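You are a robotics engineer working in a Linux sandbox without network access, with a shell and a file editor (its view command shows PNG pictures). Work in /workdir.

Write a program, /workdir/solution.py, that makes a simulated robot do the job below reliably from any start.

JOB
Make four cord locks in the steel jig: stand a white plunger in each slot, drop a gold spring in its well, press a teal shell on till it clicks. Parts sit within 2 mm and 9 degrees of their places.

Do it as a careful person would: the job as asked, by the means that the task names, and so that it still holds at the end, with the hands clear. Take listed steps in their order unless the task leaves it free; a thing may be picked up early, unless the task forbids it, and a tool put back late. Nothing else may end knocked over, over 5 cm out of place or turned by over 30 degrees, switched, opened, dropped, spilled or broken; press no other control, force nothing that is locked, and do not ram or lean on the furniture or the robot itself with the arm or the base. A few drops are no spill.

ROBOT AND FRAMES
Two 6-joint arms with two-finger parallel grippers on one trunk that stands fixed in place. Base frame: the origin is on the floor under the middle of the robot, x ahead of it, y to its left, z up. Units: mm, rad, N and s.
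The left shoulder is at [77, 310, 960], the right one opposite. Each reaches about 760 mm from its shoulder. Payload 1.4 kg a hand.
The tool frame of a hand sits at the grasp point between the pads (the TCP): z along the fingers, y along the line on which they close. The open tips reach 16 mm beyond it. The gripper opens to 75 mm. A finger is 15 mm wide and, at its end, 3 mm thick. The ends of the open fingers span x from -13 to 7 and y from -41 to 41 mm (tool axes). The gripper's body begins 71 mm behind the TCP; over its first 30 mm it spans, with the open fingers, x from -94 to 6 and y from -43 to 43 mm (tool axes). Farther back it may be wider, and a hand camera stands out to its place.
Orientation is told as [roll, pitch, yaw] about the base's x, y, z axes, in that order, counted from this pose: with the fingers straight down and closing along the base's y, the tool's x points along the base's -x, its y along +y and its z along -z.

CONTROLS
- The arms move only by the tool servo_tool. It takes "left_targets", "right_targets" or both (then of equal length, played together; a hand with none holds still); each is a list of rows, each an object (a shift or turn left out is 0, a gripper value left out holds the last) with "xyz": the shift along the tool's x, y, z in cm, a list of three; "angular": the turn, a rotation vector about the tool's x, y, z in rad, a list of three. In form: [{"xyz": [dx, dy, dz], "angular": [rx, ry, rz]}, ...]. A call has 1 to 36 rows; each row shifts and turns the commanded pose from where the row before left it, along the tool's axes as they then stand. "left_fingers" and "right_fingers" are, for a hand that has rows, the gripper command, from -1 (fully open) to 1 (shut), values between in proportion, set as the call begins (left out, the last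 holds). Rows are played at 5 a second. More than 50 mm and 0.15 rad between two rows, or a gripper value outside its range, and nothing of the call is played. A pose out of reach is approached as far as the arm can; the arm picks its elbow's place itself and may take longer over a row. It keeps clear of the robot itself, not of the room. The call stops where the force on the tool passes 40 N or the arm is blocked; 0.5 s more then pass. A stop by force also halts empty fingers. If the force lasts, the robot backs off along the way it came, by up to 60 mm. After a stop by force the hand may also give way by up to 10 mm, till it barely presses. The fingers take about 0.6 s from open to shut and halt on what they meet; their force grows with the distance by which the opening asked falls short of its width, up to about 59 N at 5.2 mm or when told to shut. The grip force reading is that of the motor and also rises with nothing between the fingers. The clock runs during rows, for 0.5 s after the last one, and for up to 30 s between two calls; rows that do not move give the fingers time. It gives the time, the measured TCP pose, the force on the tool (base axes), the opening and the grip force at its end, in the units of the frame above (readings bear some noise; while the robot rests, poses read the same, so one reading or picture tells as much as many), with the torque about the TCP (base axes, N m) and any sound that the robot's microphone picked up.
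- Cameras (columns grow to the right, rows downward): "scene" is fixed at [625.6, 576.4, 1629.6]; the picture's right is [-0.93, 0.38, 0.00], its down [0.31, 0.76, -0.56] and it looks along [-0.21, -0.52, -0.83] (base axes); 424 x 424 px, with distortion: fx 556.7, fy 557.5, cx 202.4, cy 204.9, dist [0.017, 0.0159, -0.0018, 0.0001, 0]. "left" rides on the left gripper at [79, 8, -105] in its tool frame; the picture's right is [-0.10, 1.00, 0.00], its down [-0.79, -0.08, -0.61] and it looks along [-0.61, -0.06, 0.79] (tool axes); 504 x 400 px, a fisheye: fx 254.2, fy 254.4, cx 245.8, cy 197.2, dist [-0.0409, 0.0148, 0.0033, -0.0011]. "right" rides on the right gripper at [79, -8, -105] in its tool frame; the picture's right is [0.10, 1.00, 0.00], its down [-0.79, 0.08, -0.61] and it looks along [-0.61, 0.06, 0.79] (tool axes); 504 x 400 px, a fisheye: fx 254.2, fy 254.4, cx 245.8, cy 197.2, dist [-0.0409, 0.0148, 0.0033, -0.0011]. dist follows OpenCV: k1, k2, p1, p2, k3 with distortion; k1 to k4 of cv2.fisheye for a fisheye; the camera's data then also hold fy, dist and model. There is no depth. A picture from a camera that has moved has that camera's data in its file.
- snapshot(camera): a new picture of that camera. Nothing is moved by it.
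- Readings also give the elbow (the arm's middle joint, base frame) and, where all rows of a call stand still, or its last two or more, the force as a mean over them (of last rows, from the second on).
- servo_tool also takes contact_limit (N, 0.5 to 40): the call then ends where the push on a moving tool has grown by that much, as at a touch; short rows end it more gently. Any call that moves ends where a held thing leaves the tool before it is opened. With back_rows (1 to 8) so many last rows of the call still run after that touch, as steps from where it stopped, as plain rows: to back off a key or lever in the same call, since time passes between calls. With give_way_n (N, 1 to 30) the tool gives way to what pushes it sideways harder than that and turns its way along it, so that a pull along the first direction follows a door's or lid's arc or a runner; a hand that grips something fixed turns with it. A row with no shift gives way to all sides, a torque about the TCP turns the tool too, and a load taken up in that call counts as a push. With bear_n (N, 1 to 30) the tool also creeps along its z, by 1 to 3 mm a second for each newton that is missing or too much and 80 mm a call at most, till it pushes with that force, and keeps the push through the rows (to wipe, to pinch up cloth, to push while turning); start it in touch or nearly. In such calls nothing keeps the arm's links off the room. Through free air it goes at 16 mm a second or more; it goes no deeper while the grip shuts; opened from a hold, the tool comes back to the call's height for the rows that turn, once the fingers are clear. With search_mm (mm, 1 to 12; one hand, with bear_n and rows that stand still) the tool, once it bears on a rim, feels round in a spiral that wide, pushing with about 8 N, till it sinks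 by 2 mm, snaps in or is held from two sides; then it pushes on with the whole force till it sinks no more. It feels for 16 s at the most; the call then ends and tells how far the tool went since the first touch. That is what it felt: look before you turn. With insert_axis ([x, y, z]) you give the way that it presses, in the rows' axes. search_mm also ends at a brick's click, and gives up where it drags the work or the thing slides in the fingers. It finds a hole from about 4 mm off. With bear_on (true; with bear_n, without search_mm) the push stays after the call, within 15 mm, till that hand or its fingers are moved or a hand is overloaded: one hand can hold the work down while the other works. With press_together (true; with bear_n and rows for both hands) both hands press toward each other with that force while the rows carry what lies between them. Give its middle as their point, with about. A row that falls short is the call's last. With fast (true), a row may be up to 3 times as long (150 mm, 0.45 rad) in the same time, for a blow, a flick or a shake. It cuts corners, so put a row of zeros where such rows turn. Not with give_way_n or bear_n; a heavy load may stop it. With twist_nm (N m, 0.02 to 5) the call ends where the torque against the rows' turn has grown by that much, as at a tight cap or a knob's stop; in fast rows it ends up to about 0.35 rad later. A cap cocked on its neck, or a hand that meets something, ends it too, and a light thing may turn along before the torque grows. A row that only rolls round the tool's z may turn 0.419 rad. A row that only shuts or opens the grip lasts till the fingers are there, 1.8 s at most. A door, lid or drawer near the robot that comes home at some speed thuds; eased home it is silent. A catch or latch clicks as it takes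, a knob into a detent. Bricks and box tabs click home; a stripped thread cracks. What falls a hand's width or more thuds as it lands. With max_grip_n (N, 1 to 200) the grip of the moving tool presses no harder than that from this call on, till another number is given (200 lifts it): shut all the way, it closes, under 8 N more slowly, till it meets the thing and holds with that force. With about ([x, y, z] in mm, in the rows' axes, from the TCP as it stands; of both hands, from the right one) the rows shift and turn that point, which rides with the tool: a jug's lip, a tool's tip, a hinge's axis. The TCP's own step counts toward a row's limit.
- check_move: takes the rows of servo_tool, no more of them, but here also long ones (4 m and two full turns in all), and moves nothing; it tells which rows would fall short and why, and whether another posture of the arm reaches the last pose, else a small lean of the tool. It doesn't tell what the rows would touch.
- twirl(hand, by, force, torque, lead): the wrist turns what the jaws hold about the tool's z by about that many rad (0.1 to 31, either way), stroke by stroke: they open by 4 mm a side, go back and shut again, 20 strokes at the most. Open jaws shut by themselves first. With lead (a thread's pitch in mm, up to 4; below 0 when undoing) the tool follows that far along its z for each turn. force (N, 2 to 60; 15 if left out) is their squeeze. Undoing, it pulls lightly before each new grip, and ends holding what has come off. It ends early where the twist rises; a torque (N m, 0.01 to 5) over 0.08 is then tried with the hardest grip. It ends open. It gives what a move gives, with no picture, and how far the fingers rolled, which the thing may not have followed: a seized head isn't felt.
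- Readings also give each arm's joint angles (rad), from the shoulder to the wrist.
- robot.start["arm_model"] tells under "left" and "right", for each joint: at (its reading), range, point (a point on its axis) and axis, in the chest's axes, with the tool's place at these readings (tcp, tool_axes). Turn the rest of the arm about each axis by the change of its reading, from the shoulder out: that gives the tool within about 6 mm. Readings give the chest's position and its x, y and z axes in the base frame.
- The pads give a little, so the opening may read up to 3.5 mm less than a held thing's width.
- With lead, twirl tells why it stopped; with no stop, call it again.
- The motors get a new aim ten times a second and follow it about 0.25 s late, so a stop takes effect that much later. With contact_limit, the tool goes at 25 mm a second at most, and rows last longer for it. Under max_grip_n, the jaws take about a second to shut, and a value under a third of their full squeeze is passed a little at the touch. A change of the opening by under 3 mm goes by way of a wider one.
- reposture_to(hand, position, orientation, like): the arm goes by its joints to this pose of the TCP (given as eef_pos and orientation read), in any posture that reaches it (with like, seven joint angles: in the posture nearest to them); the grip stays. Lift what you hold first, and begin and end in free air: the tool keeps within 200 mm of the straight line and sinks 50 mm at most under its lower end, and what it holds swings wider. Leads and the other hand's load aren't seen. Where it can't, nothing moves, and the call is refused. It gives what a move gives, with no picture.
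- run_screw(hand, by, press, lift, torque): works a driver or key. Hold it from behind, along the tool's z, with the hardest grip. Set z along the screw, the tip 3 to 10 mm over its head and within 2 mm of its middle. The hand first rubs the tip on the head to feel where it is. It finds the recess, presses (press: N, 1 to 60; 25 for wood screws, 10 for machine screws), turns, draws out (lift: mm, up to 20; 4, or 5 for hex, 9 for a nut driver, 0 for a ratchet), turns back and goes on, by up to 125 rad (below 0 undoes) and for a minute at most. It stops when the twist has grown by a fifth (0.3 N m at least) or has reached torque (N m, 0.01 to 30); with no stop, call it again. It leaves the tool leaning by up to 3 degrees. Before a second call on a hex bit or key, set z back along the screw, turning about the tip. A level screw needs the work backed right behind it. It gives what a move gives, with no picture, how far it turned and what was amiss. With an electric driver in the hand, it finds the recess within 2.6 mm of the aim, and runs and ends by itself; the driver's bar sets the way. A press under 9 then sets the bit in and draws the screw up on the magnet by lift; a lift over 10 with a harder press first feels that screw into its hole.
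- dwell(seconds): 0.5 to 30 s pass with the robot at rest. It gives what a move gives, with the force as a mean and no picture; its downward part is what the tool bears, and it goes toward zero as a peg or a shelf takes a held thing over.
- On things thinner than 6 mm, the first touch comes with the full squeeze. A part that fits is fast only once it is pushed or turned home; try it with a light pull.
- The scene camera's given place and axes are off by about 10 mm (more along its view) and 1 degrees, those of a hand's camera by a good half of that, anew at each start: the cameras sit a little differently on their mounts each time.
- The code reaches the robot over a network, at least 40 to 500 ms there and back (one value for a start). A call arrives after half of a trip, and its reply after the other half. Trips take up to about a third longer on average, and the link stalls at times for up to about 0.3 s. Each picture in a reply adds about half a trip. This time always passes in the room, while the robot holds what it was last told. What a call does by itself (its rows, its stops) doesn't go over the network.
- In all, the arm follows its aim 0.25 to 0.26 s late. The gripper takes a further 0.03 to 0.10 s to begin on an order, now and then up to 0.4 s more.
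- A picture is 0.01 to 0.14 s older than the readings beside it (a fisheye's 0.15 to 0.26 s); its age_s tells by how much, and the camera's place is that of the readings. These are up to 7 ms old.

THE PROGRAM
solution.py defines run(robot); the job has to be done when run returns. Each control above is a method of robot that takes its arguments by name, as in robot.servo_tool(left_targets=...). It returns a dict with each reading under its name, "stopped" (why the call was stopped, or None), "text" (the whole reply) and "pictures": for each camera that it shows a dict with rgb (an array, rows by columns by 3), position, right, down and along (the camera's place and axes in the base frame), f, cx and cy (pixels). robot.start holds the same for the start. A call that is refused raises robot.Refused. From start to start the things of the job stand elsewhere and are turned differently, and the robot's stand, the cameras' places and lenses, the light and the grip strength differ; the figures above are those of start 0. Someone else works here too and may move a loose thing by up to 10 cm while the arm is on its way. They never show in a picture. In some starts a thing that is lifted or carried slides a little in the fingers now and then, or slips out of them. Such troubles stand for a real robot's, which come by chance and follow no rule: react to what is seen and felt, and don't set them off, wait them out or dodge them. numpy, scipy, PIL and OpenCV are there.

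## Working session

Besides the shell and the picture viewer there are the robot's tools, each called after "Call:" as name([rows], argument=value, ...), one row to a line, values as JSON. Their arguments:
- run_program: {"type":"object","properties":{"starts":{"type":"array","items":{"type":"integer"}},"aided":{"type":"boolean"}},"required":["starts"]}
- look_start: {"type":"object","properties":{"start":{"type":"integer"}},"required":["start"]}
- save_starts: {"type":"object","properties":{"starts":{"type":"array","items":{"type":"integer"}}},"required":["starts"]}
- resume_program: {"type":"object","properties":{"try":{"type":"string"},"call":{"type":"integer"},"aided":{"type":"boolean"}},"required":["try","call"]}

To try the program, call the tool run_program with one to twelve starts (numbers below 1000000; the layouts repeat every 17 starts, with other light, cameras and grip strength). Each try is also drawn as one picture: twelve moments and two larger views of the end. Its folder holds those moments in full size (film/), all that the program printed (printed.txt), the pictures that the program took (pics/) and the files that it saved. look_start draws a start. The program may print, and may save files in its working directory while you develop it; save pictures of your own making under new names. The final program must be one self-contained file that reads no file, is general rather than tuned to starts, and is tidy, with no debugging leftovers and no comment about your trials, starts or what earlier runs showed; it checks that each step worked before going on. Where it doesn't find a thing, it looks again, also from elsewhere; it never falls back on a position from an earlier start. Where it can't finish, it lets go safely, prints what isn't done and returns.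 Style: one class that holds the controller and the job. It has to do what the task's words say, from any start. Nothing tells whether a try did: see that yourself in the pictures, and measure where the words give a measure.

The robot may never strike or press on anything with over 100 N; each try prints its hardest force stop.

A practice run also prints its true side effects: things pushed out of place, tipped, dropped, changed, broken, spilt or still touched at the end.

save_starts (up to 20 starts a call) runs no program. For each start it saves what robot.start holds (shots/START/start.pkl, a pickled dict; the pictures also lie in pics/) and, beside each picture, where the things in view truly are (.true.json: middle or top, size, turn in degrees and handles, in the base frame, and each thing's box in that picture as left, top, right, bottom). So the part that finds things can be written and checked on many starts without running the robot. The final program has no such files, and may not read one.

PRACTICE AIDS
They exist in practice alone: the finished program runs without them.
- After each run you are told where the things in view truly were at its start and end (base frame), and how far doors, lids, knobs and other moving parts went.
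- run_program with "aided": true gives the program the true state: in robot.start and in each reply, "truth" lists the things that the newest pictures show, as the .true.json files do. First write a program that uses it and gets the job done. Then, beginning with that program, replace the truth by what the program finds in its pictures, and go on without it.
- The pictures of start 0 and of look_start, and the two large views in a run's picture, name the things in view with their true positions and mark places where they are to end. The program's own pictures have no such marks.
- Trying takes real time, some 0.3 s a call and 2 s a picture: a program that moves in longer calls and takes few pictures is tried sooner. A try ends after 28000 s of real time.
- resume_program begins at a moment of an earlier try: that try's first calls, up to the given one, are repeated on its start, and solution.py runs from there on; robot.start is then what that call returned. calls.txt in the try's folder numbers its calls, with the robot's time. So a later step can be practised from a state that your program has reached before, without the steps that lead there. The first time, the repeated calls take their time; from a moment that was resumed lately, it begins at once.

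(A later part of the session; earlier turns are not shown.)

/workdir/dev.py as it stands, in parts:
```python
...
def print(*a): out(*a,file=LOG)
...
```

```bash
cd /workdir; cat src/h_steps.py; cat build.sh; cat dev.py; cat x3.py; cat x4.py; cat ed.py; cat off.py
```

```text
    # ---------------------------------------------------------------- steps

    def survey(self):
        """Place the cameras relative to the fingers, and find all fixtures from several places."""
        starts = {hand: self.make_view(hand, self.robot.start["pictures"][hand]) for hand in HANDS}
        for hand in HANDS:
            self.make_room(hand)
            views = [starts[hand]]
            for x, y, z, heading in LOOKOUTS:
                self.go(hand, (np.array([x, y * SIDE[hand], z]), tool_axes(heading * SIDE[hand], TILTS[0])), opening=12.0)
                views.append(self.snap(hand))
            if not self.calibrate_fingers(views[:2]) and not self.calibrate_fingers(views[2:]):
                raise Setback(f"the {hand} camera does not show the fingers")
            for view in views:
                self.mask_gripper(view)
                self.measure(view)
        for hand in HANDS[::-1]:
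            self.seek(hand, set(FIXTURES))
        if missing := set(FIXTURES) - self.found:
            raise Setback(f"not found: {sorted(missing)}")

    def seek(self, hand, names):
        """Look over the table from further places, until these fixtures are found."""
        for x, y, z, heading in MORE_LOOKOUTS:
            if names <= self.found:
                return
            self.make_room(hand)
            self.go(hand, (np.array([x, y * SIDE[hand], z]), tool_axes(heading * SIDE[hand], TILTS[1])))
            self.look(hand)

    def arrive(self, hand, name, target, opening=None):
        """Travel to over a pose at a fixture, and make sure that the fixture is still there."""
        self.rise(hand)
        self.go(hand, self.overhead(hand, target()), opening=opening)
        if name in self.look(hand, name).matched:
            return
        self.play(hand, [], rest=5)
        if name in (view := self.look(hand, name)).matched:
            return
        self.found.discard(name)
        if not self.discover(view, name):
            self.seek(hand, {name})
        raise Setback(f"the {name} fixture is not where it was")

    def pick(self, name, grip, pocket):
        """Take a part out of its holder."""
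        hand, (length, width, height, depth) = grip.hand, PARTS[name]
        level = GRIP_HEIGHT[name] - depth
        angle = self.stance(name, grip, name, self.seat(name, pocket, level))[1]
        span = length if grip.endwise else width

        def target(over=0.0):
            return grip_pose(self.seat(name, pocket, level + over), self.yaw(name) + angle, grip.tilt)

        self.arrive(hand, name, target, opening=span + 11)
        self.go(hand, target(height - GRIP_HEIGHT[name] + 15))
        self.watch(hand, name)
        self.steer(hand, target(height - GRIP_HEIGHT[name] + 6))
        self.steer(hand, target())
        self.align(hand, name, target, 0.7)
        self.play(hand, [], opening=span + 2.5)
        self.play(hand, [], opening=0.0, rest=3)
        self.loosen(name, 0.5, 0.005)
        self.watch(hand, name)
        if not span - 3.5 < self.reading[hand + "_opening"] < span + 1.5:
            raise Setback(f"the fingers closed to {self.reading[hand + '_opening']} mm on a {name}")
        position, axes = self.true_pose(hand)
        tilt = np.arctan2(-axes[2, 0], -axes[2, 2])
        foot = axes.T @ (self.seat(name, pocket, 0.3 - depth) - position) * [1, 0, 1]
        upright = tool_axes(0.0, tilt).T @ turn(grip.endwise * np.pi / 2 * UP)
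        self.arms[hand].held = SimpleNamespace(name=name, grip=grip, tilt=tilt, pose=(foot, upright))
        self.stock[name].remove(pocket)
        self.shift(hand, 15 * UP)
        self.loosen(name, 0.7, 0.007)
        self.look(hand, name)

    def foot(self, hand):
        """Where the held part's foot is."""
        return compose(self.true_pose(hand), self.arms[hand].held.pose)[0]

    def fit_part(self, hand, slot):
        """Bring the held part to a slot of the jig and fit it there."""
        held = self.arms[hand].held
        name, start = held.name, ENTRY[held.name]
        angle = self.stance(name, held.grip, "jig", self.seat("jig", slot, GRIP_HEIGHT[name] + SEATED[name] + 8))[1]

        def target(height, offset=(0.0, 0.0)):
            axes = tool_axes(self.yaw("jig") + angle, held.tilt)
            return self.seat("jig", slot, height) + turn(self.yaw("jig") * UP) @ np.r_[offset, 0] - axes @ held.pose[0], axes

        def sunk():
            return self.foot(hand)[2] - self.seat("jig", slot)[2]

        self.arrive(hand, "jig", lambda: target(start))
        self.go(hand, target(start + 20))
        self.watch(hand, "jig")
        self.steer(hand, target(start + 10))
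        for offset in PECKS:
            self.steer(hand, target(start + 3, offset))
            self.align(hand, "jig", lambda: target(start + 3, offset), 0.45)
            done = getattr(self, "fit_" + name)(hand, sunk)
            self.loosen("jig", 0.2, 0.002)
            if done:
                break
            self.shift(hand, (start + 7 - sunk() + self.lead(hand)) * UP)
            self.watch(hand, "jig")
        else:
            raise Setback(f"the {name} does not go in")
        self.play(hand, [], opening=self.reading[hand + "_opening"] + 9, rest=3)
        self.arms[hand].held = None
        self.stages[slot] += 1
        self.shift(hand, 22 * UP)
        self.look(hand, "jig")

    def lead(self, hand):
        """How far the command lies under the tool."""
        return (self.read_pose(hand)[0] - self.arms[hand].command[0])[2]

    def push(self, hand):
        return self.reading[hand + "_contact_force"][2]

    def press(self, hand, way, force):
        """Lower the command by this way at most, until the tool pushes with this force; true at a click."""
        while way > 0 and self.push(hand) < force and self.lead(hand) < force + 2:
            self.shift(hand, -min(way, 2.0) * UP, rest=0)
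            way -= 2.0
            if self.reading.get("heard"):
                return True
        return False

    def wiggle(self, hand, sink, radius):
        """Lower the command along a narrow helix."""
        position, axes = self.arms[hand].command
        parts = np.arange(1, 9) / 8
        circle = np.c_[np.cos(4 * np.pi * parts), np.sin(4 * np.pi * parts), 0 * parts] * radius * (parts < 1)[:, None]
        self.play(hand, [(position + offset - sink * part * UP, axes) for part, offset in zip(parts, circle)])

    def relax(self, hand):
        """Take the push off the tool."""
        self.shift(hand, max(0.0, self.lead(hand) - 1.5) * UP)

    def fit_plunger(self, hand, sunk):
        """Lower a plunger into its slot until it stands on the bottom."""
        self.press(hand, 16.0, 5.0)
        for radius in (1.2, 2.2):
            if sunk() > SEATED["plunger"] + 1.2:
                self.wiggle(hand, 0.5, radius)
                self.press(hand, 8.0, 6.0)
        self.relax(hand)
        self.watch(hand, "jig")
        return sunk() < SEATED["plunger"] + 2.5

    def fit_spring(self, hand, sunk):
        """Lower a spring into the plunger's well, from where it drops the rest of the way."""
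        depth = ENTRY["spring"] - 3.5
        self.press(hand, sunk() - depth + 4.0 - self.lead(hand), 4.0)
        if sunk() > depth:
            self.wiggle(hand, 1.0, 1.5)
            self.press(hand, sunk() - depth + 4.0 - self.lead(hand), 4.0)
        self.watch(hand, "jig")
        return sunk() < depth

    def fit_shell(self, hand, sunk):
        """Slide a shell over plunger and spring, and press until it clicks."""
        clicked = self.press(hand, 30.0, 8.0) or sunk() < 7.0 and self.press(hand, 14.0, 20.0)
        self.relax(hand)
        return clicked

    # ---------------------------------------------------------------- the job

    def assemble(self):
        self.survey()
        for stage, name in enumerate(PARTS):
            while (slots := [slot for slot in range(4) if self.stages[slot] == stage]) and self.stock[name]:
                try:
                    grip, pocket, slot = self.plan(name, slots)
                except Setback as setback:
                    print(setback)
                    break
                self.make_room(grip.hand)
                self.pick(name, grip, pocket)
                self.fit_part(grip.hand, slot)
        for hand in HANDS:
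            self.park(hand)
cd /workdir; cat src/[a-y]_*.py > job.py

import pickle, time, traceback, copy
np.set_printoptions(suppress=True, linewidth=220, precision=2)
NM={'plunger':'white plunger','spring':'gold spring','shell':'teal shell'}
LOG=open('dev.txt','w',buffering=1); out=print
def print(*a): out(*a,file=LOG)
class Rec:
    def __init__(s, robot):
        s.r = robot; s.start = robot.start; s.Refused = robot.Refused; s.log = [('start', {}, robot.start)]; s.truth = robot.start.get('truth'); s.fix = {}
        s.things = {}; s.note(robot.start)
    def note(s, r):
        if r.get('truth'):
            s.truth = r['truth']
            for t in s.truth:
                if t['name'] not in NM.values():
                    o = s.fix.get(t['name'])
                    if o and np.linalg.norm(np.subtract(o['centre'], t['centre'])) > 4: print('!!! MOVED', t['name'], o['centre'], o['yaw'], t['centre'], t['yaw'])
                    s.fix[t['name']] = t
    def __getattr__(s, name):
        def f(**k):
            r = getattr(s.r, name)(**k); q = dict(r); q['pictures'] = {c: {a: b for a, b in p.items() if a != 'rgb'} for c, p in (r.get('pictures') or {}).items()}
            s.log.append((name, k, q)); s.note(r)
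            if name != 'snapshot':
                h = k.get('hand') or ('left' if 'left_targets' in k else 'right')
                print('   ', len(s.log) - 1, h[0], 't', r['time_s'], r[h + '_eef_pos'], 'F', r[h + '_contact_force'], 'op', r[h + '_opening'], r[h + '_grip_force'], r['stopped'] or '', r.get('heard') or '')
            return r
        return f
    def near(s, p, d=15):
        return [(t['name'][-6:], t['centre'], t['yaw'], t['tilt']) for t in s.truth or [] if t['name'] in NM.values() and np.linalg.norm(np.array(t['centre'])[:2] - p[:2]) < d]
class Dev(CordLockJob):
    def make_view(s, *a):
        v = CordLockJob.make_view(s, *a); v.n = len(s.robot.log) - 1; return v
    def world(s, fx, pose):
        F = s.robot.fix.get('steel jig' if fx == 'jig' else fx + ' holder')
        if not F: return None
        y = np.radians(F['yaw']); y += np.pi * np.round((s.yaw(fx) - y) / np.pi)
        return compose((np.r_[F['centre'][:2], 740 + FIXTURES[fx][2]], turn(y * UP)), relative(pose, s.fixture_pose(fx)))
    def measure(s, v, target=None):
        t0 = time.process_time(); CordLockJob.measure(s, v, target); hand = v.hand; a = s.arms[hand]; tool = s.true_pose(hand, v.read); msg = ''
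        if a.held and target in s.found:
            nm = a.held.name; c = compose(compose(tool, a.held.pose), (np.array([0, 0, PARTS[nm][2] / 2]), np.eye(3))); w = s.world(target, c)
            T = [t for t in s.robot.truth or [] if t['name'] == NM[nm]]
            msg = f'foot {relative(compose(tool, a.held.pose), s.fixture_pose(target))[0]}'
            if w and T:
                t = min(T, key=lambda t: np.linalg.norm(w[0] - t['centre'])); e = w[0] - t['centre']; hd = unit((tool[1] @ [-1, 0, 0]) * [1, 1, 0])
                msg += f" ERR {nm} {np.array([e @ hd, e @ np.cross(UP, hd), e[2]])} true {t['centre']} {t['yaw']} {t['tilt']}"
        elif target == 'jig': msg = str(s.robot.near(tool[0], 20))
        print('  look', v.n, hand[0], target, ' '.join(f"{n[:3]}{'' if n in v.matched else '!'}:" + ','.join(f'{a:.2f}/{b:.1f}' for a, b in m) for n, m in v.seen.items()), f'{time.process_time()-t0:.1f}s', msg)
        s.notes.append(('look', v.n, hand, s.state.copy(), a.mount, a.command, s.spread.copy(), copy.deepcopy((s.stages, s.stock, a.held, s.found))))
        return v
    def plan(s, *a):
        t0 = time.process_time(); p = CordLockJob.plan(s, *a); print('PLAN', a, p, f'{time.process_time()-t0:.1f}s'); return p
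def run(robot):
    r = Rec(robot); J = Dev(r); J.notes = []
    try: go(J, r)
    except Exception: print(traceback.format_exc())
    finally:
        print('END stages', J.stages, 'calls', len(r.log)); out('END stages', J.stages, 'calls', len(r.log))
        pickle.dump(r.log, open('log.pkl', 'wb')); pickle.dump(J.notes, open('notes.pkl', 'wb'))
def go(J,r):
    J.survey()
    for stage, name in enumerate(PARTS):
        for attempt in range(7):
            slots=[slot for slot in range(4) if J.stages[slot]==stage]
            if not slots or not J.stock[name]: break
            try: grip,pocket,slot=J.plan(name,slots)
            except Setback as e: print('!!! SETBACK',e); break
            h=grip.hand
            try:
                J.make_room(h); J.pick(name,grip,pocket); J.fit_part(h,slot)
            except Slip as e:
                print('!!! SLIP',e, J.true_pose(h)[0]); J.arms[h].held=None
                J.play(h,[],opening=30.0,rest=4); J.rise(h); p,A=J.true_pose(h); J.look(h)
                hd=np.arctan2(-A[1,0],-A[0,0])
                for a in (0.5,-0.5):
                    try: J.go(h,J.overhead(h,(p-turn((hd+a)*UP)@[50,0,0],tool_axes(hd+a,0.2)))); J.look(h)
                    except Setback: pass
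                print('!!! LOOSE',[(t['centre'],t['yaw'],t['tilt']) for t in r.truth or [] if t['name']==NM[name] and (t['tilt']>8 or t['centre'][2]<755)])
            except Setback as e:
                print('!!! SETBACK',e)
                if J.arms[h].held: raise
                if 'moved' in str(e):
                    J.found.discard(name); J.look(h); J.seek(h,{name})
                else: J.play(h,[],opening=J.reading[h+'_opening']+8,rest=3); J.rise(h)
    for h in HANDS: J.park(h)
def around(J,h,point,tag,r,name):
    ids=[]; base=J.arms[h].upright[0]; az=np.arctan2(*(point-base)[1::-1])
    for a in (-1.5,-0.5,0.5,1.5):
        for tilt,back in ((0.17,15),(0.35,5),(0.5,5),(0.5,30)):
            pose=np.r_[point[:2]-back*np.array([np.cos(az+a),np.sin(az+a)]),J.state[TABLE_STATE]+95],tool_axes(az+a,tilt)
            q,m=J.solve(h,J.read_for(h,pose))
            if m>0 and q[2]>0.7:
                J.go(h,pose,opening=70.0); ids.append(J.look(h).n); break
    T=[(t['centre'],t['yaw'],t['tilt']) for t in r.truth or [] if t['name']==NM[name]]
    print('!!! DROP',tag,name,point,ids,T); J.notes.append(('drop',tag,name,point,ids,T))
def go(J,r):
    rng=np.random.default_rng(int(abs(r.start['left_eef_pos'][0])*10)); J.survey(); J.notes.append(('surveyed',len(r.log)))
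    for name,what in (('plunger','fit'),('plunger','fit'),('spring','fit'),('plunger','holder'),('spring','holder'),('shell','holder'),('spring','table'),('shell','table'),('shell','jig'),('spring','jig'),('plunger','jig')):
        stage=list(PARTS).index(name); slots=[s for s in range(4) if J.stages[s]==stage]
        try:
            grip,pocket,slot=J.plan(name,slots or [1]); h=grip.hand; J.make_room(h); J.pick(name,grip,pocket)
            if what=='fit': J.fit_part(h,slot); continue
            if what=='holder': J.shift(h,rng.uniform(10,45)*UP,step=15)
            else:
                held=J.arms[h].held; ang=J.stance(name,grip,'jig',J.seat('jig',slot,20))[1]; A=tool_axes(J.yaw('jig')+ang,held.tilt)
                P=J.seat('jig',slot,ENTRY[name]+rng.uniform(12,45))-A@held.pose[0]
                if what=='table': P=0.5*(P+J.true_pose(h)[0])+np.r_[rng.uniform(-30,30,2),0]; P[2]=rng.uniform(825,850)
                J.rise(h); J.go(h,J.overhead(h,(P,A)))
                J.go(h,(P,A))
            point=J.foot(h); J.arms[h].held=None
            J.shift(h,np.r_[rng.normal(0,2,2),8],opening=J.reading[h+'_opening']+14,rest=5)
            J.rise(h); around(J,h,point,what,r,name); J.rise(h)
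        except Setback as e:
            print('!!! SETBACK',name,what,e)
            for h in HANDS:
                if J.arms[h].held: J.arms[h].held=None; J.play(h,[],opening=30.0,rest=3)
                try: J.rise(h)
                except Setback: pass
def sub(f,a,b):
    f='/workdir/'+f; s=open(f).read(); assert s.count(a)==1,(f,a[:60],s.count(a)); open(f,'w').write(s.replace(a,b))
def between(f,a,b,new):
    f='/workdir/'+f; s=open(f).read(); i=s.index(a); j=s.index(b,i+1) if b else len(s); open(f,'w').write(s[:i]+new+s[j:])
import pickle, json, glob, copy, sys, numpy as np, cv2, time
from types import SimpleNamespace
import job
from job import *
np.set_printoptions(suppress=True,linewidth=200,precision=2)
def save(name,im): cv2.imwrite(name,np.clip(im,0,255).astype(np.uint8)[...,::-1])
def mk(st): return CordLockJob(SimpleNamespace(start=st))
def grid(ims,cols):
    ims=list(ims); h=max(i.shape[0] for i in ims); w=max(i.shape[1] for i in ims)
    ims=[np.pad(i,((0,h-i.shape[0]),(0,w-i.shape[1]),(0,0))) for i in ims]
    while len(ims)%cols: ims.append(ims[0]*0)
    return np.vstack([np.hstack(ims[i:i+cols]) for i in range(0,len(ims),cols)])
class U(pickle.Unpickler):
    def find_class(s,m,n): return getattr(job,n) if m.startswith('<') else super().find_class(m,n)
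class Run:
    def __init__(s,name):
        s.dir=sorted(glob.glob(f'runs/{name}')+glob.glob(f'runs/{name}_*'))[0]; s.L=pickle.load(open(s.dir+'/log.pkl','rb')); s.N={}; s.order=[]
        for n in U(open(s.dir+'/notes.pkl','rb')).load():
            if n[0]=='look': s.N[n[1]]=n; s.order.append(n[1])
        s.J=mk(s.L[0][2]); s.snaps=[i for i,l in enumerate(s.L) if l[0]=='snapshot']
        s.files=sorted((f for f in glob.glob(s.dir+'/pics/*.png') if int(f.split('/')[-1].split('_')[0])),key=lambda f:int(f.split('/')[-1].split('_')[0]))
        if len(s.files)!=len(s.snaps): print('pics',len(s.files),'snaps',len(s.snaps))
    def pic(s,i,cam):
        p=dict(s.L[i][2]['pictures'][cam])
        if 'rgb' not in p: p['rgb']=cv2.imread(s.files[s.snaps.index(i)])[...,::-1]
        return p
    def restore(s,i):
        J=s.J; n=s.N[i]; J.state=n[3].copy(); J.spread=n[6].copy(); a=J.arms[n[2]]; a.mount=n[4]; a.command=n[5]
        J.stages,J.stock,a.held,J.found=copy.deepcopy(n[7][:4])
    def view(s,i,before=False):
        J=s.J; n=s.N[i]; J.reading=next(r for _,_,r in s.L[i::-1] if 'left_eef_pos' in r); s.restore(i)
        if before:
            k=s.order.index(i); p=s.N[s.order[k-1]]; J.state=p[3].copy(); J.spread=p[6].copy()
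            j=next((j for j in s.order[k-1::-1] if s.N[j][2]==n[2]),None)
            J.arms[n[2]].last_view=SimpleNamespace(read=s.read(j,n[2]),matched=set(J.found)) if j else None
        v=J.make_view(n[2],s.pic(i,n[2])); v.followed=set(); v.state=J.state.copy(); v.cam=J.camera_at(v.hand,v.posture,J.state); v.truth=s.L[i][2].get('truth'); v.tool=J.true_pose(v.hand); v.n=i; return v
    def read(s,i,hand):
        J=s.J; old=J.reading; J.reading=next(r for _,_,r in s.L[i::-1] if 'left_eef_pos' in r); p=J.read_pose(hand); J.reading=old; return p
def crop(v,box=(190,90,320,220),k=5,gamma=0.8):
    im=cv2.resize(v.image[box[1]:box[3],box[0]:box[2]],None,fx=k,fy=k,interpolation=cv2.INTER_CUBIC); im=np.ascontiguousarray(255*(np.clip(im,0,255)/255)**gamma)
    cv2.putText(im,str(getattr(v,'n','')),(3,15),0,0.5,(255,255,0))
    def draw(P,col=(255,0,0),cam=None,r=1):
        for u in (CordLockJob.project(v,cam or v.cam,np.array(P,float).reshape(-1,3))+0.5-box[:2])*k-0.5: cv2.circle(im,(int(round(u[0])),int(round(u[1]))),r,col,-1)
    return im,draw
def boxpts(L,W,H,step=1.5):
    o=outline(L+4,W+4,step)[0]*[L/(L+4),W/(W+4),1]; c=np.array([(a*L/2,b*W/2,z) for a in (-1,1) for b in (-1,1) for z in np.arange(0,H,step)])
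    return np.vstack([o,o+H*UP,c])
def overlay(R,i,box=(100,0,400,260),k=2,v=None):
    J=R.J; v=v or R.view(i); v.cam=J.camera_at(v.hand,v.posture,J.state); im,d=crop(v,box,k)
    for n in J.found:
        cam=J.camera_on(v,n,J.state); e=J.visible_edges(v,n,cam).model
        if len(e[0])<5: continue
        m,ac,st=J.find_edges(v,cam,e,3); d(e[0],cam=cam)
        for u in (m[st>2.5]+0.5-box[:2])*k-0.5: cv2.circle(im,(int(round(u[0])),int(round(u[1]))),1,(0,255,0),-1)
    a=J.arms[v.hand]
    if a.held: p=compose(J.true_pose(v.hand),a.held.pose); d(p[0]+boxpts(*PARTS[a.held.name][:3],2)@p[1].T,(0,0,255))
    return im
```

```bash
cd /workdir; for d in runs/012_* runs/010_start32 runs/014_start8; do echo $d $(ls $d) $(ls $d/pics 2>/dev/null | wc -l); done; ls shots/0 shots/0/pics; ls pics | head; cat t14.py reach.py; cat t22.py drops.py
```

```text
runs/012_start35 calls.txt dev.txt film.png log.pkl notes.pkl printed.txt solution.py 0
runs/012_start36 calls.txt dev.txt film.png log.pkl notes.pkl printed.txt solution.py 0
runs/012_start38 calls.txt dev.txt film.png log.pkl notes.pkl printed.txt solution.py 0
runs/012_start41 calls.txt dev.txt film.png log.pkl notes.pkl printed.txt solution.py 0
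runs/012_start42 calls.txt dev.txt film.png log.pkl notes.pkl printed.txt solution.py 0
runs/012_start46 calls.txt dev.txt film.png log.pkl notes.pkl printed.txt solution.py 0
runs/010_start32 calls.txt dev.txt film.png log.pkl notes.pkl printed.txt solution.py 0
runs/014_start8 calls.txt dev.txt film.png log.pkl notes.pkl printed.txt solution.py 0
shots/0:
pics
start.pkl

shots/0/pics:
000_left.json
000_left.png
000_left.true.json
000_right.json
000_right.png
000_right.true.json
000_scene.json
000_scene.png
000_scene.true.json
m.png
m0.png
m1.png
m2.png
from reach import *
for s in range(17):
    J,T=layout(s); o=''; t0=time.time()
    for name in PARTS:
        slots=[0,1,2,3]; o+=' | '
        while slots:
            try: g,p,sl=J.plan(name,slots)
            except Setback as e: o+=' X'*len(slots); break
            o+=f" {g.hand[0]}{'E' if g.endwise else ''}{np.degrees(g.tilt):.0f}"; slots.remove(sl); J.stock[name].remove(p)
    print(s,o,round(time.time()-t0))
from off import *
NM={'jig':'steel jig','plunger':'plunger holder','spring':'spring holder','shell':'shell holder'}
GRIP=np.array([1.0,0,13.0])
def layout(s):
    st=pickle.load(open(f'shots/{s}/start.pkl','rb')); J=mk(st); T={}
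    for c in ('scene','left','right'):
        for t in json.load(open(f'shots/{s}/pics/000_{c}.true.json'))['things']: T[t['name']]=t
    for t in st.get('truth') or []: T.setdefault(t['name'],t)
    for n in NM:
        if NM[n] not in T: print('missing',s,n); T[NM[n]]={'centre':[300,150,749],'yaw':-90}
    for n in NM: J.state[FIXTURE_STATE[n]]=[*T[NM[n]]['centre'][:2],np.radians(T[NM[n]]['yaw'])]
    return J,T
def mint(J,h,p,ys):
    for t in range(0,46,3):
        for y in ys:
            R=tool_axes(y,np.radians(t))
            if all(J.solve(h,(p+z*UP-R@GRIP,R))[1]>0.0 for z in (0,25)): return t
    return 99
if __name__=='__main__':
  for s in range(10,17):
    J,T=layout(s); print('layout',s)
    for h in HANDS:
        o=''
        for n,z in (('jig',18),('plunger',8),('shell',11)):
            y=J.state[FIXTURE_STATE[n]][2]
            for g,d in (('T',0),('L',np.pi/2)): o+=f' {n[:3]}{g}:'+','.join('%2d'%mint(J,h,J.seat(n,i,z),[y+d,y+d+np.pi]) for i in range(4))
        for n in ('jig','spring'): o+=f' {n[:3]}*:'+','.join('%2d'%mint(J,h,J.seat(n,i,15),np.arange(0,6.28,0.26)) for i in range(4))
        print(' ',h[0],o.replace('99','--'))
from drops import *
def draw_part(d,name,pose,cam,col=(255,0,0)):
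    ring,tg,r,flat,marks=part_shape(name); A=Rotation.from_euler('ZXY',pose[3:]).as_matrix(); eye=unit((cam[0]-pose[:3])@A); n=unit(np.cross(eye*np.copysign(1,eye[1]),tg))
    d(pose[:3]+(ring+flat*np.tanh(6*n)+r*n)@A.T,col,cam)
    if len(marks): d(pose[:3]+marks[marks[:,0]@eye>0.2,1]@A.T,(0,255,255),cam,2)
if __name__=='__main__':
  ims=[]; half=int(sys.argv[2])
  for s in samples(kind=sys.argv[1]):
    R=s.R; J=R.J; t0=time.time(); S=[]; V=[]
    V=[R.view(i) for i in s.ids]; S=[J.evidence(v,s.name,J.nearest_fixture(s.point)) for v in V]
    seeds=J.candidates(S,s.name,s.point,50); sc,p=J.locate(S,s.name,seeds)
    if p is None: print(s.run,s.tag,'none'); continue
    A=Rotation.from_euler('ZXY',p[3:]).as_matrix()
    print(s.run,s.tag,s.ids[0],len(seeds),f'{sc:.2f}',p[:3].round(1),'z',round(p[2]-J.state[TABLE_STATE],1),'ang',np.degrees((p[3:]+np.pi)%(2*np.pi)-np.pi).round(),'tilt',np.degrees(np.arccos(A[2,2])).round(),'|',s.truth,f'{time.time()-t0:.0f}s')
    for v,e in list(zip(V,S))[:4]:
        u=np.clip(np.round(J.project(v,v.cam,p[:3])).astype(int),half,[504-half,400-half]); im,d=crop(v,(u[0]-half,u[1]-half,u[0]+half,u[1]+half),78/half,0.9); draw_part(d,s.name,p,e.camera); ims.append(im)
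  save('pics/m.png',grid(ims,12))
from off import *
def samples(pat='012_*',kind=None):
    out=[]
    for d in sorted(glob.glob('runs/'+pat)):
        R=Run(d[5:]); notes=U(open(d+'/notes.pkl','rb')).load(); known=[]
        for n in notes:
            if n[0]!='drop': continue
            _,tag,name,point,ids,T=n; R.restore(ids[-1]); J=R.J
            T={tuple(t['centre']):(np.array(t['centre']),t['yaw'],t['tilt']) for i in ids for t in R.L[i][2].get('truth',[]) if t['name'].endswith(name)}.values()
            fixed=[J.seat(name,p) for p in J.stock[name]]+[J.seat('jig',s) for s in range(4) if J.stages[s]>list(PARTS).index(name)]
            T=[t for t in T if all(np.linalg.norm((t[0]-f)[:2])>4 for f in fixed) and all(np.linalg.norm(t[0]-k)>3 for k in known)]
            t=min(T,key=lambda t:np.linalg.norm((t[0]-point)[:2])) if T else None
            if t: known.append(t[0])
            if kind in (None,name): out.append(SimpleNamespace(R=R,run=d[-2:],tag=tag,name=name,point=point,ids=ids,truth=t))
    return out
if __name__=='__main__':
    ims=[]
    for s in samples(kind=sys.argv[1]):
        print(s.run,s.tag,s.point.round(),s.ids,s.truth and (s.truth[0],s.truth[1],s.truth[2]))
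        if not s.truth: continue
        half=int(sys.argv[2])
        for i in s.ids[:4:2]:
            v=s.R.view(i); u=np.clip(np.round(s.R.J.project(v,v.cam,s.truth[0])).astype(int),half,[504-half,400-half]); ims.append(crop(v,(u[0]-half,u[1]-half,u[0]+half,u[1]+half),110/half,0.9)[0])
    save('pics/m.png',grid(ims,8))
```

```bash
cd /workdir; grep -h '!!!' runs/012_*/dev.txt | cut -c1-260 | head -70; grep -h '!!!' runs/009_*/dev.txt runs/010_*/dev.txt | cut -c1-200 | head -60
```

```text
!!! DROP holder plunger [333.59 196.67 790.13] [167, 169, 171, 173] [([415.0, 17.0, 765.0], -90.0, 0), ([283.0, 186.0, 762.0], -84.0, 0), ([415.0, -29.0, 765.0], -90.0, 0), ([331.0, 183.0, 765.0], 97.0, 150)]
!!! DROP holder spring [369.14 -37.88 783.67] [194, 196, 198, 200] [([360.0, 63.0, 760.0], 91.0, 0), ([361.0, 27.0, 760.0], 161.0, 0), ([415.0, -29.0, 771.0], -121.0, 0), ([362.0, -45.0, 760.0], -60.0, 0)]
!!! SETBACK shell holder the shell fixture is not where it was
!!! DROP table spring [401.59  33.26 816.89] [228, 230, 232, 234] [([360.0, 63.0, 760.0], 91.0, 0), ([394.0, 27.0, 769.0], 161.0, 0), ([415.0, -29.0, 771.0], -121.0, 0), ([362.0, -45.0, 760.0], -60.0, 0)]
!!! DROP table shell [435.69 -68.85 818.23] [255, 257, 259, 261] [([412.0, -73.0, 746.0], -41.0, 90), ([444.0, -179.0, 763.0], -93.0, 0), ([495.0, -122.0, 763.0], -93.0, 0), ([492.0, -182.0, 763.0], -93.0, 0)]
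!!! DROP jig shell [421.23 -22.07 821.06] [282, 284, 286, 288] [([412.0, -73.0, 746.0], -41.0, 90), ([444.0, -179.0, 763.0], -93.0, 0), ([418.0, -29.0, 775.0], -90.0, 10), ([492.0, -182.0, 763.0], -93.0, 0)]
!!! DROP jig spring [421.42  23.89 802.95] [311, 313, 315, 317] [([414.0, 17.0, 771.0], 88.0, 0), ([394.0, 27.0, 769.0], 161.0, 0), ([362.0, -45.0, 760.0], -60.0, 0)]
!!! SETBACK plunger jig the plunger slipped out of the left hand
!!! DROP holder plunger [340.84 188.55 810.44] [151, 153, 155, 157] [([352.0, 188.0, 763.0], -84.0, 9), ([415.0, -79.0, 765.0], -91.0, 0), ([400.0, 193.0, 762.0], -85.0, 0), ([415.0, 59.0, 765.0], -91.0, 0)]
!!! DROP holder spring [294.65  63.25 794.03] [183, 185, 187, 189] [([309.0, 64.0, 760.0], -37.0, 90), ([321.0, 32.0, 760.0], -174.0, 0), ([336.0, -1.0, 760.0], -104.0, 0), ([415.0, 59.0, 771.0], -13.0, 0)]
!!! DROP holder shell [ 414.43 -264.4   788.26] [211, 213, 215, 217] [([405.0, -207.0, 763.0], -73.0, 0), ([425.0, -264.0, 763.0], -73.0, 20), ([451.0, -193.0, 763.0], -73.0, 0), ([469.0, -251.0, 763.0], -73.0, 0)]
!!! DROP table spring [354.28 -42.02 820.34] [241, 243, 245, 247] [([309.0, 64.0, 760.0], -37.0, 90), ([372.0, -73.0, 742.0], -156.0, 90), ([415.0, 59.0, 771.0], -13.0, 0)]
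!!! DROP table shell [ 408.93 -118.31  801.75] [272, 274, 276, 278] [([405.0, -207.0, 763.0], -73.0, 0), ([425.0, -264.0, 763.0], -73.0, 21), ([451.0, -194.0, 763.0], -73.0, 0), ([451.0, -126.0, 746.0], 113.0, 90)]
!!! DROP jig shell [405.6   58.93 811.79] [302, 304, 306, 308] [([419.0, 60.0, 774.0], 90.0, 13), ([425.0, -264.0, 763.0], -73.0, 21), ([451.0, -194.0, 763.0], -73.0, 0), ([451.0, -126.0, 746.0], 113.0, 90)]
!!! DROP jig spring [405.99 -78.05 794.83] [331, 333, 335, 337] [([309.0, 64.0, 760.0], -37.0, 90), ([372.0, -73.0, 742.0], -156.0, 90), ([418.0, 59.0, 771.0], 2.0, 16)]
!!! DROP jig plunger [405.45 -32.22 801.5 ] [361, 363, 365, 367] [([352.0, 188.0, 763.0], -84.0, 9), ([415.0, -79.0, 765.0], -91.0, 0), ([405.0, -32.0, 764.0], -93.0, 90), ([416.0, 59.0, 765.0], -90.0, 13)]
!!! DROP holder plunger [394.19 283.7  805.49] [147, 149, 151, 153] [([346.0, 287.0, 762.0], -89.0, 0), ([247.0, 278.0, 765.0], -89.0, 0), ([384.0, 300.0, 761.0], 176.0, 90), ([245.0, 324.0, 765.0], 92.0, 0)]
!!! DROP holder spring [321.12  92.99 778.15] [173, 175, 177, 179] [([327.0, 168.0, 760.0], 88.0, 0), ([325.0, 132.0, 760.0], 158.0, 0), ([325.0, 95.0, 760.0], -137.0, 14)]
!!! DROP holder shell [361.65 -43.45 779.55] [201, 203, 205, 207] [([365.0, -39.0, 763.0], -78.0, 0), ([377.0, -98.0, 763.0], -78.0, 0), ([412.0, -30.0, 763.0], -78.0, 0), ([424.0, -89.0, 763.0], -78.0, 0)]
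!!! DROP table spring [263.83 244.43 808.02] [230, 232, 234, 236] [([264.0, 246.0, 769.0], 92.0, 0), ([325.0, 132.0, 760.0], 158.0, 0), ([325.0, 95.0, 760.0], -137.0, 14)]
!!! DROP table shell [344.18 152.09 814.07] [260, 262, 264, 266] [([365.0, -39.0, 763.0], -78.0, 0), ([377.0, -98.0, 763.0], -78.0, 0), ([396.0, 170.0, 746.0], -117.0, 90), ([424.0, -89.0, 763.0], -78.0, 0)]
!!! DROP jig shell [244.33 321.41 806.51] [289, 291, 293, 295] [([365.0, -39.0, 763.0], -78.0, 0), ([245.0, 324.0, 774.0], 92.0, 0), ([396.0, 170.0, 746.0], -117.0, 90), ([424.0, -89.0, 763.0], -78.0, 0)]
!!! SETBACK spring jig the spring fixture is not where it was
!!! DROP jig plunger [249.46 181.41 798.85] [323, 325, 327, 329] [([260.0, 186.0, 764.0], 99.0, 90), ([247.0, 278.0, 765.0], -89.0, 0), ([384.0, 300.0, 761.0], 176.0, 90), ([245.0, 324.0, 765.0], 93.0, 0)]
!!! DROP holder plunger [315.1  186.41 797.95] [162, 164, 166, 168] [([295.0, 239.0, 762.0], -63.0, 0), ([397.0, 220.0, 743.0], -71.0, 90), ([365.0, -29.0, 765.0], -90.0, 8), ([365.0, 63.0, 765.0], -89.0, 0)]
!!! DROP holder spring [269.78  41.04 785.82] [192, 194, 196, 198] [([277.0, 113.0, 760.0], 88.0, 0), ([365.0, 63.0, 771.0], 154.0, 0), ([276.0, 3.0, 760.0], -174.0, 90), ([272.0, 5.0, 760.0], -61.0, 0)]
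!!! DROP holder shell [ 325.15 -158.23  805.31] [222, 224, 226, 228] [([325.0, -159.0, 762.0], -74.0, 57), ([341.0, -218.0, 763.0], -77.0, 0), ([375.0, -149.0, 763.0], -77.0, 0), ([388.0, -208.0, 763.0], -77.0, 0)]
!!! DROP table spring [311.48  43.83 822.44] [258, 260, 262, 264] [([315.0, 42.0, 748.0], 90.0, 0), ([276.0, 3.0, 760.0], -174.0, 90), ([272.0, 5.0, 760.0], -61.0, 0)]
!!! DROP table shell [376.75 -37.68 809.01] [289, 291, 293, 295] [([325.0, -159.0, 762.0], -74.0, 57), ([341.0, -218.0, 763.0], -77.0, 0), ([379.0, -35.0, 773.0], -89.0, 0), ([388.0, -208.0, 763.0], -77.0, 0)]
!!! DROP jig shell [361.78  64.27 813.97] [322, 324, 326, 328] [([325.0, -159.0, 762.0], -74.0, 57), ([365.0, 63.0, 774.0], 92.0, 0), ([379.0, -35.0, 773.0], -89.0, 0), ([388.0, -208.0, 763.0], -77.0, 0)]
!!! DROP jig spring [364.68 -27.95 792.3 ] [353, 355, 357, 359] [([315.0, 42.0, 748.0], 90.0, 0), ([278.0, -6.0, 760.0], 109.0, 90), ([373.0, 6.0, 763.0], 169.0, 90)]
!!! DROP jig plunger [364.9   17.16 797.46] [386, 388, 390, 392] [([358.0, 16.0, 764.0], -97.0, 90), ([397.0, 220.0, 743.0], -71.0, 90), ([365.0, -29.0, 765.0], -90.0, 8), ([365.0, 63.0, 765.0], -89.0, 0)]
!!! DROP holder plunger [388.58 103.33 807.09] [160, 162] [([465.0, -37.0, 765.0], -90.0, 0), ([404.0, -16.0, 749.0], 93.0, 180), ([438.0, 163.0, 762.0], -84.0, 0), ([465.0, -83.0, 765.0], -90.0, 0)]
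!!! DROP holder spring [342.44  -9.99 798.58] [182, 184, 186, 188] [([465.0, -83.0, 771.0], 43.0, 0), ([343.0, -26.0, 760.0], -41.0, 90), ([331.0, -43.0, 760.0], -161.0, 0), ([312.0, -74.0, 760.0], -91.0, 0)]
!!! DROP holder shell [ 471.88 -211.63  790.11] [210, 212, 214, 216] [([474.0, -217.0, 763.0], -93.0, 0), ([472.0, -277.0, 763.0], -93.0, 0), ([523.0, -219.0, 763.0], -93.0, 0), ([520.0, -279.0, 763.0], -93.0, 0)]
!!! DROP table spring [414.72 -28.9  810.59] [239, 241, 243, 245] [([465.0, -83.0, 771.0], 43.0, 0), ([343.0, -26.0, 760.0], -41.0, 90), ([420.0, -32.0, 748.0], -171.0, 0), ([311.0, -73.0, 760.0], -91.0, 0)]
!!! DROP table shell [ 500.97 -143.73  820.46] [266, 268, 270, 272] [([474.0, -217.0, 763.0], -93.0, 0), ([472.0, -277.0, 763.0], -93.0, 0), ([506.0, -151.0, 752.0], -91.0, 0), ([520.0, -279.0, 763.0], -93.0, 0)]
!!! DROP jig shell [459.14 -76.54 812.69] [295, 297, 299, 301] [([474.0, -217.0, 763.0], -93.0, 0), ([465.0, -83.0, 774.0], -89.0, 0), ([506.0, -151.0, 752.0], -91.0, 0), ([520.0, -279.0, 763.0], -93.0, 0)]
!!! SETBACK spring jig the spring fixture is not where it was
!!! DROP jig plunger [456.27  15.17 806.19] [337, 339, 341, 343] [([465.0, -37.0, 765.0], -90.0, 0), ([404.0, -16.0, 749.0], 93.0, 180), ([472.0, 10.0, 764.0], -91.0, 90), ([465.0, -83.0, 765.0], -90.0, 0)]
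!!! DROP holder plunger [338.67 256.42 790.37] [152, 154, 156, 158] [([415.0, 159.0, 765.0], 91.0, 0), ([415.0, 67.0, 765.0], 91.0, 0), ([367.0, 305.0, 762.0], -106.0, 0), ([349.0, 240.0, 765.0], 74.0, 151)]
!!! SETBACK spring holder the spring fixture is not where it was
!!! SETBACK shell holder the shell fixture is not where it was
!!! DROP table spring [351.06 136.79 822.2 ] [194, 196, 198, 200] [([332.0, 171.0, 760.0], 101.0, 0), ([352.0, 65.0, 760.0], -49.0, 0)]
!!! SETBACK shell table the shell fixture is not where it was
!!! SETBACK shell jig the shell fixture is not where it was
!!! DROP jig spring [406.52  78.51 811.05] [237, 239, 241, 243] [([332.0, 171.0, 760.0], 101.0, 0)]
!!! DROP jig plunger [407.32  33.39 789.6 ] [266, 268, 270, 272] [([415.0, 159.0, 765.0], 91.0, 0), ([415.0, 67.0, 765.0], 91.0, 0), ([426.0, 24.0, 764.0], 91.0, 90), ([349.0, 240.0, 765.0], 74.0, 151)]
!!! SETBACK the shell fixture has moved
!!! SETBACK the jig fixture is not where it was
!!! SLIP the plunger slipped out of the left hand [369.41 104.29 804.75]
!!! LOOSE [([365.0, 110.0, 766.0], 89.0, 15)]
!!! SETBACK the jig fixture is not where it was
!!! SLIP the plunger slipped out of the left hand [354.86  13.34 806.92]
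!!! LOOSE [([350.0, 17.0, 764.0], -87.0, 90)]
!!! SETBACK the spring fixture has moved
!!! SETBACK the spring fixture has moved
!!! SETBACK the spring fixture has moved
!!! SETBACK the shell fixture is not where it was
!!! SETBACK the shell fixture has moved
!!! SETBACK the right arm was stopped: stopped in row 1 (right hand): the force on the tool passed its limit at 40 N (the readings are from after the stop); the commanded pose is now the measured one
!!! SLIP the shell slipped out of the right hand [ 369.07 -210.46  866.07]
!!! LOOSE [([371.0, -210.0, 763.0], -107.0, 120)]
!!! SETBACK the shell fixture is not where it was
!!! SETBACK the shell fixture is not where it was
!!! SETBACK the shell fixture is not where it was
!!! SETBACK the shell fixture is not where it was
!!! SETBACK the shell fixture is not where it was
!!! SETBACK the shell fixture is not where it was
!!! SETBACK the shell fixture is not where it was
!!! SETBACK the jig fixture is not where it was
!!! SETBACK the shell fixture has moved
!!! SETBACK the shell fixture is not where it was
!!! SETBACK the shell fixture is not where it was
!!! SETBACK the shell fixture is not where it was
!!! SETBACK the left arm was stopped: stopped in row 2 (left hand): the force on the tool passed its limit at 40 N (the readings are from after the stop); the commanded pose is now the measured onegrep: runs/009_*/dev.txt: No such file or directory
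```

```bash
cd /workdir; grep -c MOVED runs/01*/dev.txt | grep -v ':0'; cat x5.py | head -40; grep -v '^  look' runs/014_start8/dev.txt | sed -n '20,110p' | cut -c1-130; python3 - <<'E'
import pickle
st=pickle.load(open('shots/0/start.pkl','rb')); print(st['arm_model']['left']['range'], st['arm_model']['right']['range'])
E
```

```text
def go(J,r):
    J.survey(); h='left'; J.make_room(h)
    tips=np.array([[7,0,16.],[-6,0,16]])
    def touch(P,hd,tilt):
        A=tool_axes(hd,tilt); low=(tips@A.T)[:,2].min(); T=P-low*UP
        try:
            J.rise(h); J.go(h,J.overhead(h,(T,A)),opening=10.0); J.look(h,'plunger'); J.go(h,(T+25*UP,A)); J.look(h,'plunger'); J.steer(h,(T+9*UP,A)); v=J.look(h,'plunger'); o=''
            for k in range(24):
                J.shift(h,-1.0*UP,rest=1); p,B=J.true_pose(h); o+=f" {(p+tips@B.T)[:,2].min()-J.level(P):.1f}/{J.push(h):.0f}"
                if J.push(h)>5: break
            v=J.look(h,'plunger'); p,B=J.true_pose(h)
            print('TOUCH',tilt,v.n,'tip',round((p+tips@B.T)[:,2].min()-J.level(P),1),'tilt',round(np.arctan2(-B[2,0],-B[2,2]),3),'T',J.reading[h+'_ft_torque'],v.matched,o[-60:])
        except Setback as e: print('TOUCH',tilt,e)
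    c,A=J.fixture_pose('plunger'); hd=(J.yaw('plunger')+np.pi)%np.pi-np.pi
    for tilt in (0.17,0,-0.17,-0.35,-0.5,-0.6,-0.7,0.35,0.6,0.85): touch(J.fixture_pose('plunger')[0],hd,tilt)
    for tilt in (0.6,0.85,0.92,0.99,1.06): touch(np.r_[J.fixture_pose('plunger')[0][:2]+[-10,120],J.state[TABLE_STATE]],-1.4,tilt)
    J.rise(h)
    31 l t 56.6 [414.5, 123.1, 780.0] F [-2.0, 0.7, 1.4] op 10.2 0.1  
    32 l t 57.6 [415.2, 123.7, 779.1] F [-0.8, 0.3, 0.8] op 10.2 0.1  
    33 l t 58.7 [414.8, 123.5, 777.6] F [0.6, -0.2, 0.9] op 10.2 0.1  
    34 l t 59.7 [414.9, 123.6, 777.0] F [-2.3, 1.2, 2.8] op 10.3 0.6  
    35 l t 60.8 [414.8, 123.5, 776.6] F [-2.1, 0.5, 5.5] op 10.3 0.4  
TOUCH 0.17 36 tip -0.2 tilt 0.162 T [0.02, 0.05, 0.0] {'plunger'} .8/1 6.4/2 5.5/0 4.5/1 3.0/0 2.9/1 1.9/1 0.5/1 -0.1/3 -0.5/6
    37 l t 62.0 [415.3, 123.4, 797.7] F [2.7, -1.7, -1.1] op 10.2 0.1  
    38 l t 63.5 [415.1, 124.8, 869.1] F [-0.3, 0.6, -1.7] op 10.2 0.0  
    39 l t 65.3 [416.1, 123.5, 870.1] F [-2.1, 1.0, -0.3] op 10.2 0.1  
    41 l t 67.4 [415.4, 123.1, 801.7] F [-0.2, -0.3, 1.5] op 10.2 0.1  
    43 l t 69.1 [414.8, 121.7, 784.3] F [0.1, 0.1, 2.2] op 10.2 0.0  
    45 l t 70.3 [414.4, 122.7, 782.0] F [-1.4, 1.4, 1.1] op 10.2 0.1  
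    46 l t 71.4 [414.5, 122.7, 782.0] F [-1.7, 1.3, 1.1] op 10.2 0.0  
    47 l t 72.4 [414.8, 122.0, 780.9] F [-1.5, 0.4, 1.3] op 10.2 0.1  
    48 l t 73.5 [414.6, 122.0, 779.7] F [-2.1, 2.0, 0.7] op 10.2 0.1  
    49 l t 74.6 [415.5, 122.2, 779.0] F [0.0, 0.1, 1.3] op 10.2 0.1  
    50 l t 75.7 [415.5, 122.2, 778.3] F [0.6, -0.8, 1.3] op 10.2 0.0  
    51 l t 76.7 [415.1, 122.2, 776.1] F [-1.4, 1.3, 0.6] op 10.2 0.0  
    52 l t 77.7 [415.0, 121.7, 775.6] F [-1.8, 0.9, 1.7] op 10.2 0.0  
    53 l t 78.8 [415.2, 122.2, 775.4] F [-0.8, 0.1, 2.6] op 10.2 0.0  
    54 l t 79.8 [415.1, 122.1, 775.0] F [-2.8, 0.9, 4.9] op 10.2 0.1  
    55 l t 81.0 [415.3, 122.8, 774.8] F [0.2, 0.0, 7.4] op 10.2 0.1  
TOUCH 0 56 tip -0.1 tilt 0.002 T [-0.03, 0.06, 0.04] {'plunger'} .6/1 5.5/1 4.3/1 3.6/1 2.9/1 0.8/1 0.3/2 0.1/3 -0.3/5 -0.5/7
    57 l t 82.2 [415.2, 122.5, 793.8] F [0.5, -0.6, -1.9] op 10.2 0.1  
    58 l t 83.7 [415.4, 122.9, 868.5] F [0.9, -1.5, -0.9] op 10.2 0.1  
    59 l t 85.6 [415.1, 122.1, 869.2] F [-2.2, 0.4, -0.4] op 10.2 0.0  
    61 l t 87.7 [414.6, 122.4, 801.1] F [0.8, 0.1, 1.2] op 10.2 0.1  
    63 l t 89.3 [413.6, 123.2, 783.8] F [-0.2, 0.6, 1.0] op 10.2 0.1  
    65 l t 90.6 [413.4, 123.9, 781.6] F [-1.0, 1.1, 1.0] op 10.2 0.1  
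    66 l t 91.6 [413.2, 123.6, 780.7] F [-1.5, 1.8, 0.5] op 10.2 0.0  
    67 l t 92.7 [413.5, 123.6, 779.5] F [0.2, -0.6, -0.5] op 10.2 0.0  
    68 l t 93.7 [413.8, 123.7, 778.5] F [-0.5, 0.0, 1.2] op 10.2 0.0  
    69 l t 94.8 [413.7, 123.8, 778.5] F [-0.3, 0.0, 0.9] op 10.2 0.1  
    70 l t 95.8 [413.2, 123.8, 776.7] F [-2.0, 1.3, -0.2] op 10.2 0.0  
    71 l t 96.8 [413.7, 123.8, 775.6] F [-0.2, -0.6, 1.8] op 10.2 0.1  
    72 l t 97.8 [413.7, 123.8, 775.6] F [0.7, -0.4, 3.2] op 10.2 0.1  
    73 l t 98.9 [413.4, 123.2, 775.2] F [0.1, -0.5, 3.8] op 10.2 0.1  
    74 l t 99.9 [413.6, 123.6, 775.1] F [-2.1, 0.4, 5.1] op 10.2 0.1  
TOUCH -0.17 75 tip 0.2 tilt -0.165 T [-0.07, 0.02, 0.0] {'plunger'} .4/1 5.6/0 4.4/-0 3.4/1 3.4/1 1.6/-0 0.5/2 0.5/3 0.1/4 0.0/5
    76 l t 101.2 [413.7, 123.3, 794.5] F [-0.5, 1.6, -1.6] op 10.2 0.0  
    77 l t 102.7 [414.1, 124.1, 867.0] F [-0.5, 0.4, -0.6] op 10.2 0.0  
    78 l t 104.5 [412.8, 123.7, 868.0] F [0.1, -0.2, 0.4] op 10.2 0.1  
    80 l t 106.6 [412.7, 123.1, 800.7] F [-1.1, 0.5, 0.8] op 10.2 0.0  
    82 l t 108.3 [412.0, 123.6, 782.6] F [0.5, -0.3, 0.6] op 10.2 0.0  
    84 l t 109.6 [412.5, 123.2, 781.4] F [0.7, -0.2, 0.2] op 10.2 0.1  
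    85 l t 110.6 [412.6, 123.6, 781.0] F [-1.5, 1.6, 0.7] op 10.2 0.0  
    86 l t 111.6 [412.5, 123.5, 779.7] F [-2.0, 2.0, 0.6] op 10.2 0.0  
    87 l t 112.7 [412.5, 123.3, 778.7] F [-0.1, -0.3, 0.8] op 10.2 0.0  
    88 l t 113.7 [412.6, 123.1, 777.6] F [-2.2, 1.0, 0.4] op 10.2 0.1  
    89 l t 114.7 [412.8, 123.4, 776.7] F [-1.3, 1.0, 0.9] op 10.2 0.0  
    90 l t 115.8 [412.8, 123.4, 776.7] F [0.4, 1.5, 0.2] op 10.2 0.0  
    91 l t 116.8 [412.6, 122.9, 775.4] F [-0.9, -0.5, 1.8] op 10.2 0.0  
    92 l t 117.8 [412.8, 123.7, 775.1] F [-1.4, 0.4, 2.4] op 10.2 0.1  
    93 l t 118.8 [412.7, 123.5, 774.8] F [-3.6, 1.3, 3.2] op 10.2 0.1  
    94 l t 119.9 [412.7, 123.5, 774.8] F [-1.9, 2.3, 3.7] op 10.2 0.1  
    95 l t 120.9 [412.8, 123.9, 774.6] F [-2.0, 1.3, 5.1] op 10.2 0.1  
TOUCH -0.35 96 tip 0.4 tilt -0.348 T [-0.08, -0.03, -0.02] {'plunger'}  5.2/1 4.2/1 3.1/0 2.2/1 2.2/0 0.9/2 0.6/2 0.4/3 0.4/4 0.2/
    97 l t 122.2 [413.3, 123.8, 793.4] F [0.1, -0.5, -1.6] op 10.2 0.0  
    98 l t 123.7 [414.6, 124.2, 865.9] F [1.2, -0.5, -1.3] op 10.2 0.1  
    99 l t 125.5 [412.6, 124.9, 866.8] F [-2.4, 2.7, 0.3] op 10.2 0.0  
    101 l t 127.6 [412.4, 123.9, 800.1] F [-0.5, 0.5, 0.6] op 10.2 0.1  
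    103 l t 129.3 [411.7, 123.0, 783.0] F [-0.3, 0.6, 0.2] op 10.2 0.1  
    105 l t 130.6 [410.5, 123.8, 781.1] F [-1.3, 1.4, 0.9] op 10.2 0.0  
    106 l t 131.7 [410.6, 123.9, 780.1] F [-2.7, 1.8, 1.0] op 10.2 0.0  
    107 l t 132.7 [410.7, 124.0, 779.3] F [-1.7, 1.8, 1.2] op 10.2 0.0  
    108 l t 133.7 [411.1, 122.7, 778.1] F [1.7, -1.7, 0.2] op 10.2 0.0  
    109 l t 134.8 [410.6, 123.0, 777.1] F [0.5, -0.2, 0.2] op 10.2 0.0  
    110 l t 135.8 [410.4, 123.5, 775.9] F [-2.5, 2.1, 0.7] op 10.2 0.0  
    111 l t 136.8 [410.6, 123.7, 774.6] F [-1.8, 2.5, -0.2] op 10.2 0.0  
    112 l t 137.9 [410.5, 123.5, 774.2] F [1.2, -1.1, 2.5] op 10.2 0.0  
    113 l t 138.9 [410.8, 123.8, 774.1] F [-3.0, 3.2, 2.2] op 10.2 0.1  
    114 l t 140.0 [410.9, 124.4, 774.1] F [-0.2, -0.4, 2.9] op 10.2 0.0  
    115 l t 141.0 [410.8, 124.4, 773.9] F [-0.7, -0.4, 4.7] op 10.2 0.1  
    116 l t 142.0 [410.7, 124.5, 773.7] F [-0.9, 0.2, 3.2] op 10.2 0.1  
    117 l t 143.1 [410.5, 124.6, 773.6] F [-2.5, 0.8, 5.4] op 10.2 0.0  
TOUCH -0.5 118 tip 0.5 tilt -0.51 T [-0.03, 0.04, 0.05] {'plunger'} 4.5/0 3.6/0 2.4/1 1.1/-0 0.7/2 0.6/2 0.6/3 0.4/5 0.3/3 0.2/5
    119 l t 144.3 [412.1, 123.3, 792.3] F [3.3, -2.4, -1.4] op 10.2 0.0  
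    120 l t 145.8 [413.1, 123.3, 864.4] F [1.5, -1.9, -0.8] op 10.2 0.2  
TOUCH -0.6 a pose is out of the left arm's reach
TOUCH -0.7 a pose is out of the left arm's reach
    121 l t 148.9 [415.5, 125.5, 870.9] F [2.7, -0.1, -0.2] op 10.2 0.1  
    123 l t 151.0 [418.1, 125.6, 805.7] F [0.6, -0.3, 1.0] op 10.2 0.2  
    125 l t 152.8 [416.8, 124.8, 788.0] F [0.1, 0.1, 1.2] op 10.2 0.0  
    127 l t 154.1 [416.2, 125.6, 786.2] F [-1.3, 0.0, 1.4] op 10.2 0.0  
    128 l t 155.1 [416.2, 125.1, 785.2] F [-1.2, -0.6, 1.3] op 10.2 0.1  
    129 l t 156.1 [416.5, 125.2, 783.7] F [-2.1, 0.5, 0.2] op 10.2 0.1  
    130 l t 157.2 [416.5, 125.1, 783.4] F [0.5, 0.6, 0.7] op 10.2 0.0  
    131 l t 158.2 [416.2, 125.2, 781.9] F [0.3, -0.2, -0.1] op 10.2 0.0  
    132 l t 159.2 [416.4, 125.3, 781.4] F [-1.3, -0.3, 0.3] op 10.2 0.1  
    133 l t 160.3 [416.6, 125.3, 780.2] F [-0.1, 0.4, 0.7] op 10.2 0.0  
    134 l t 161.3 [416.5, 125.3, 780.2] F [-0.2, 0.3, 1.0] op 10.2 0.1  
[[-2.58309, 3.01942], [-1.53589, 2.05949], [0.0, 0.0], [0.03491, 3.05433], [-1.53589, 1.53589], [0.03491, 3.10669], [-2.05949, 2.05949]] [[-2.58309, 3.01942], [-1.53589, 2.05949], [0.0, 0.0], [0.03491, 3.05433], [-1.53589, 1.53589], [0.03491, 3.10669], [-2.05949, 2.05949]]
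```

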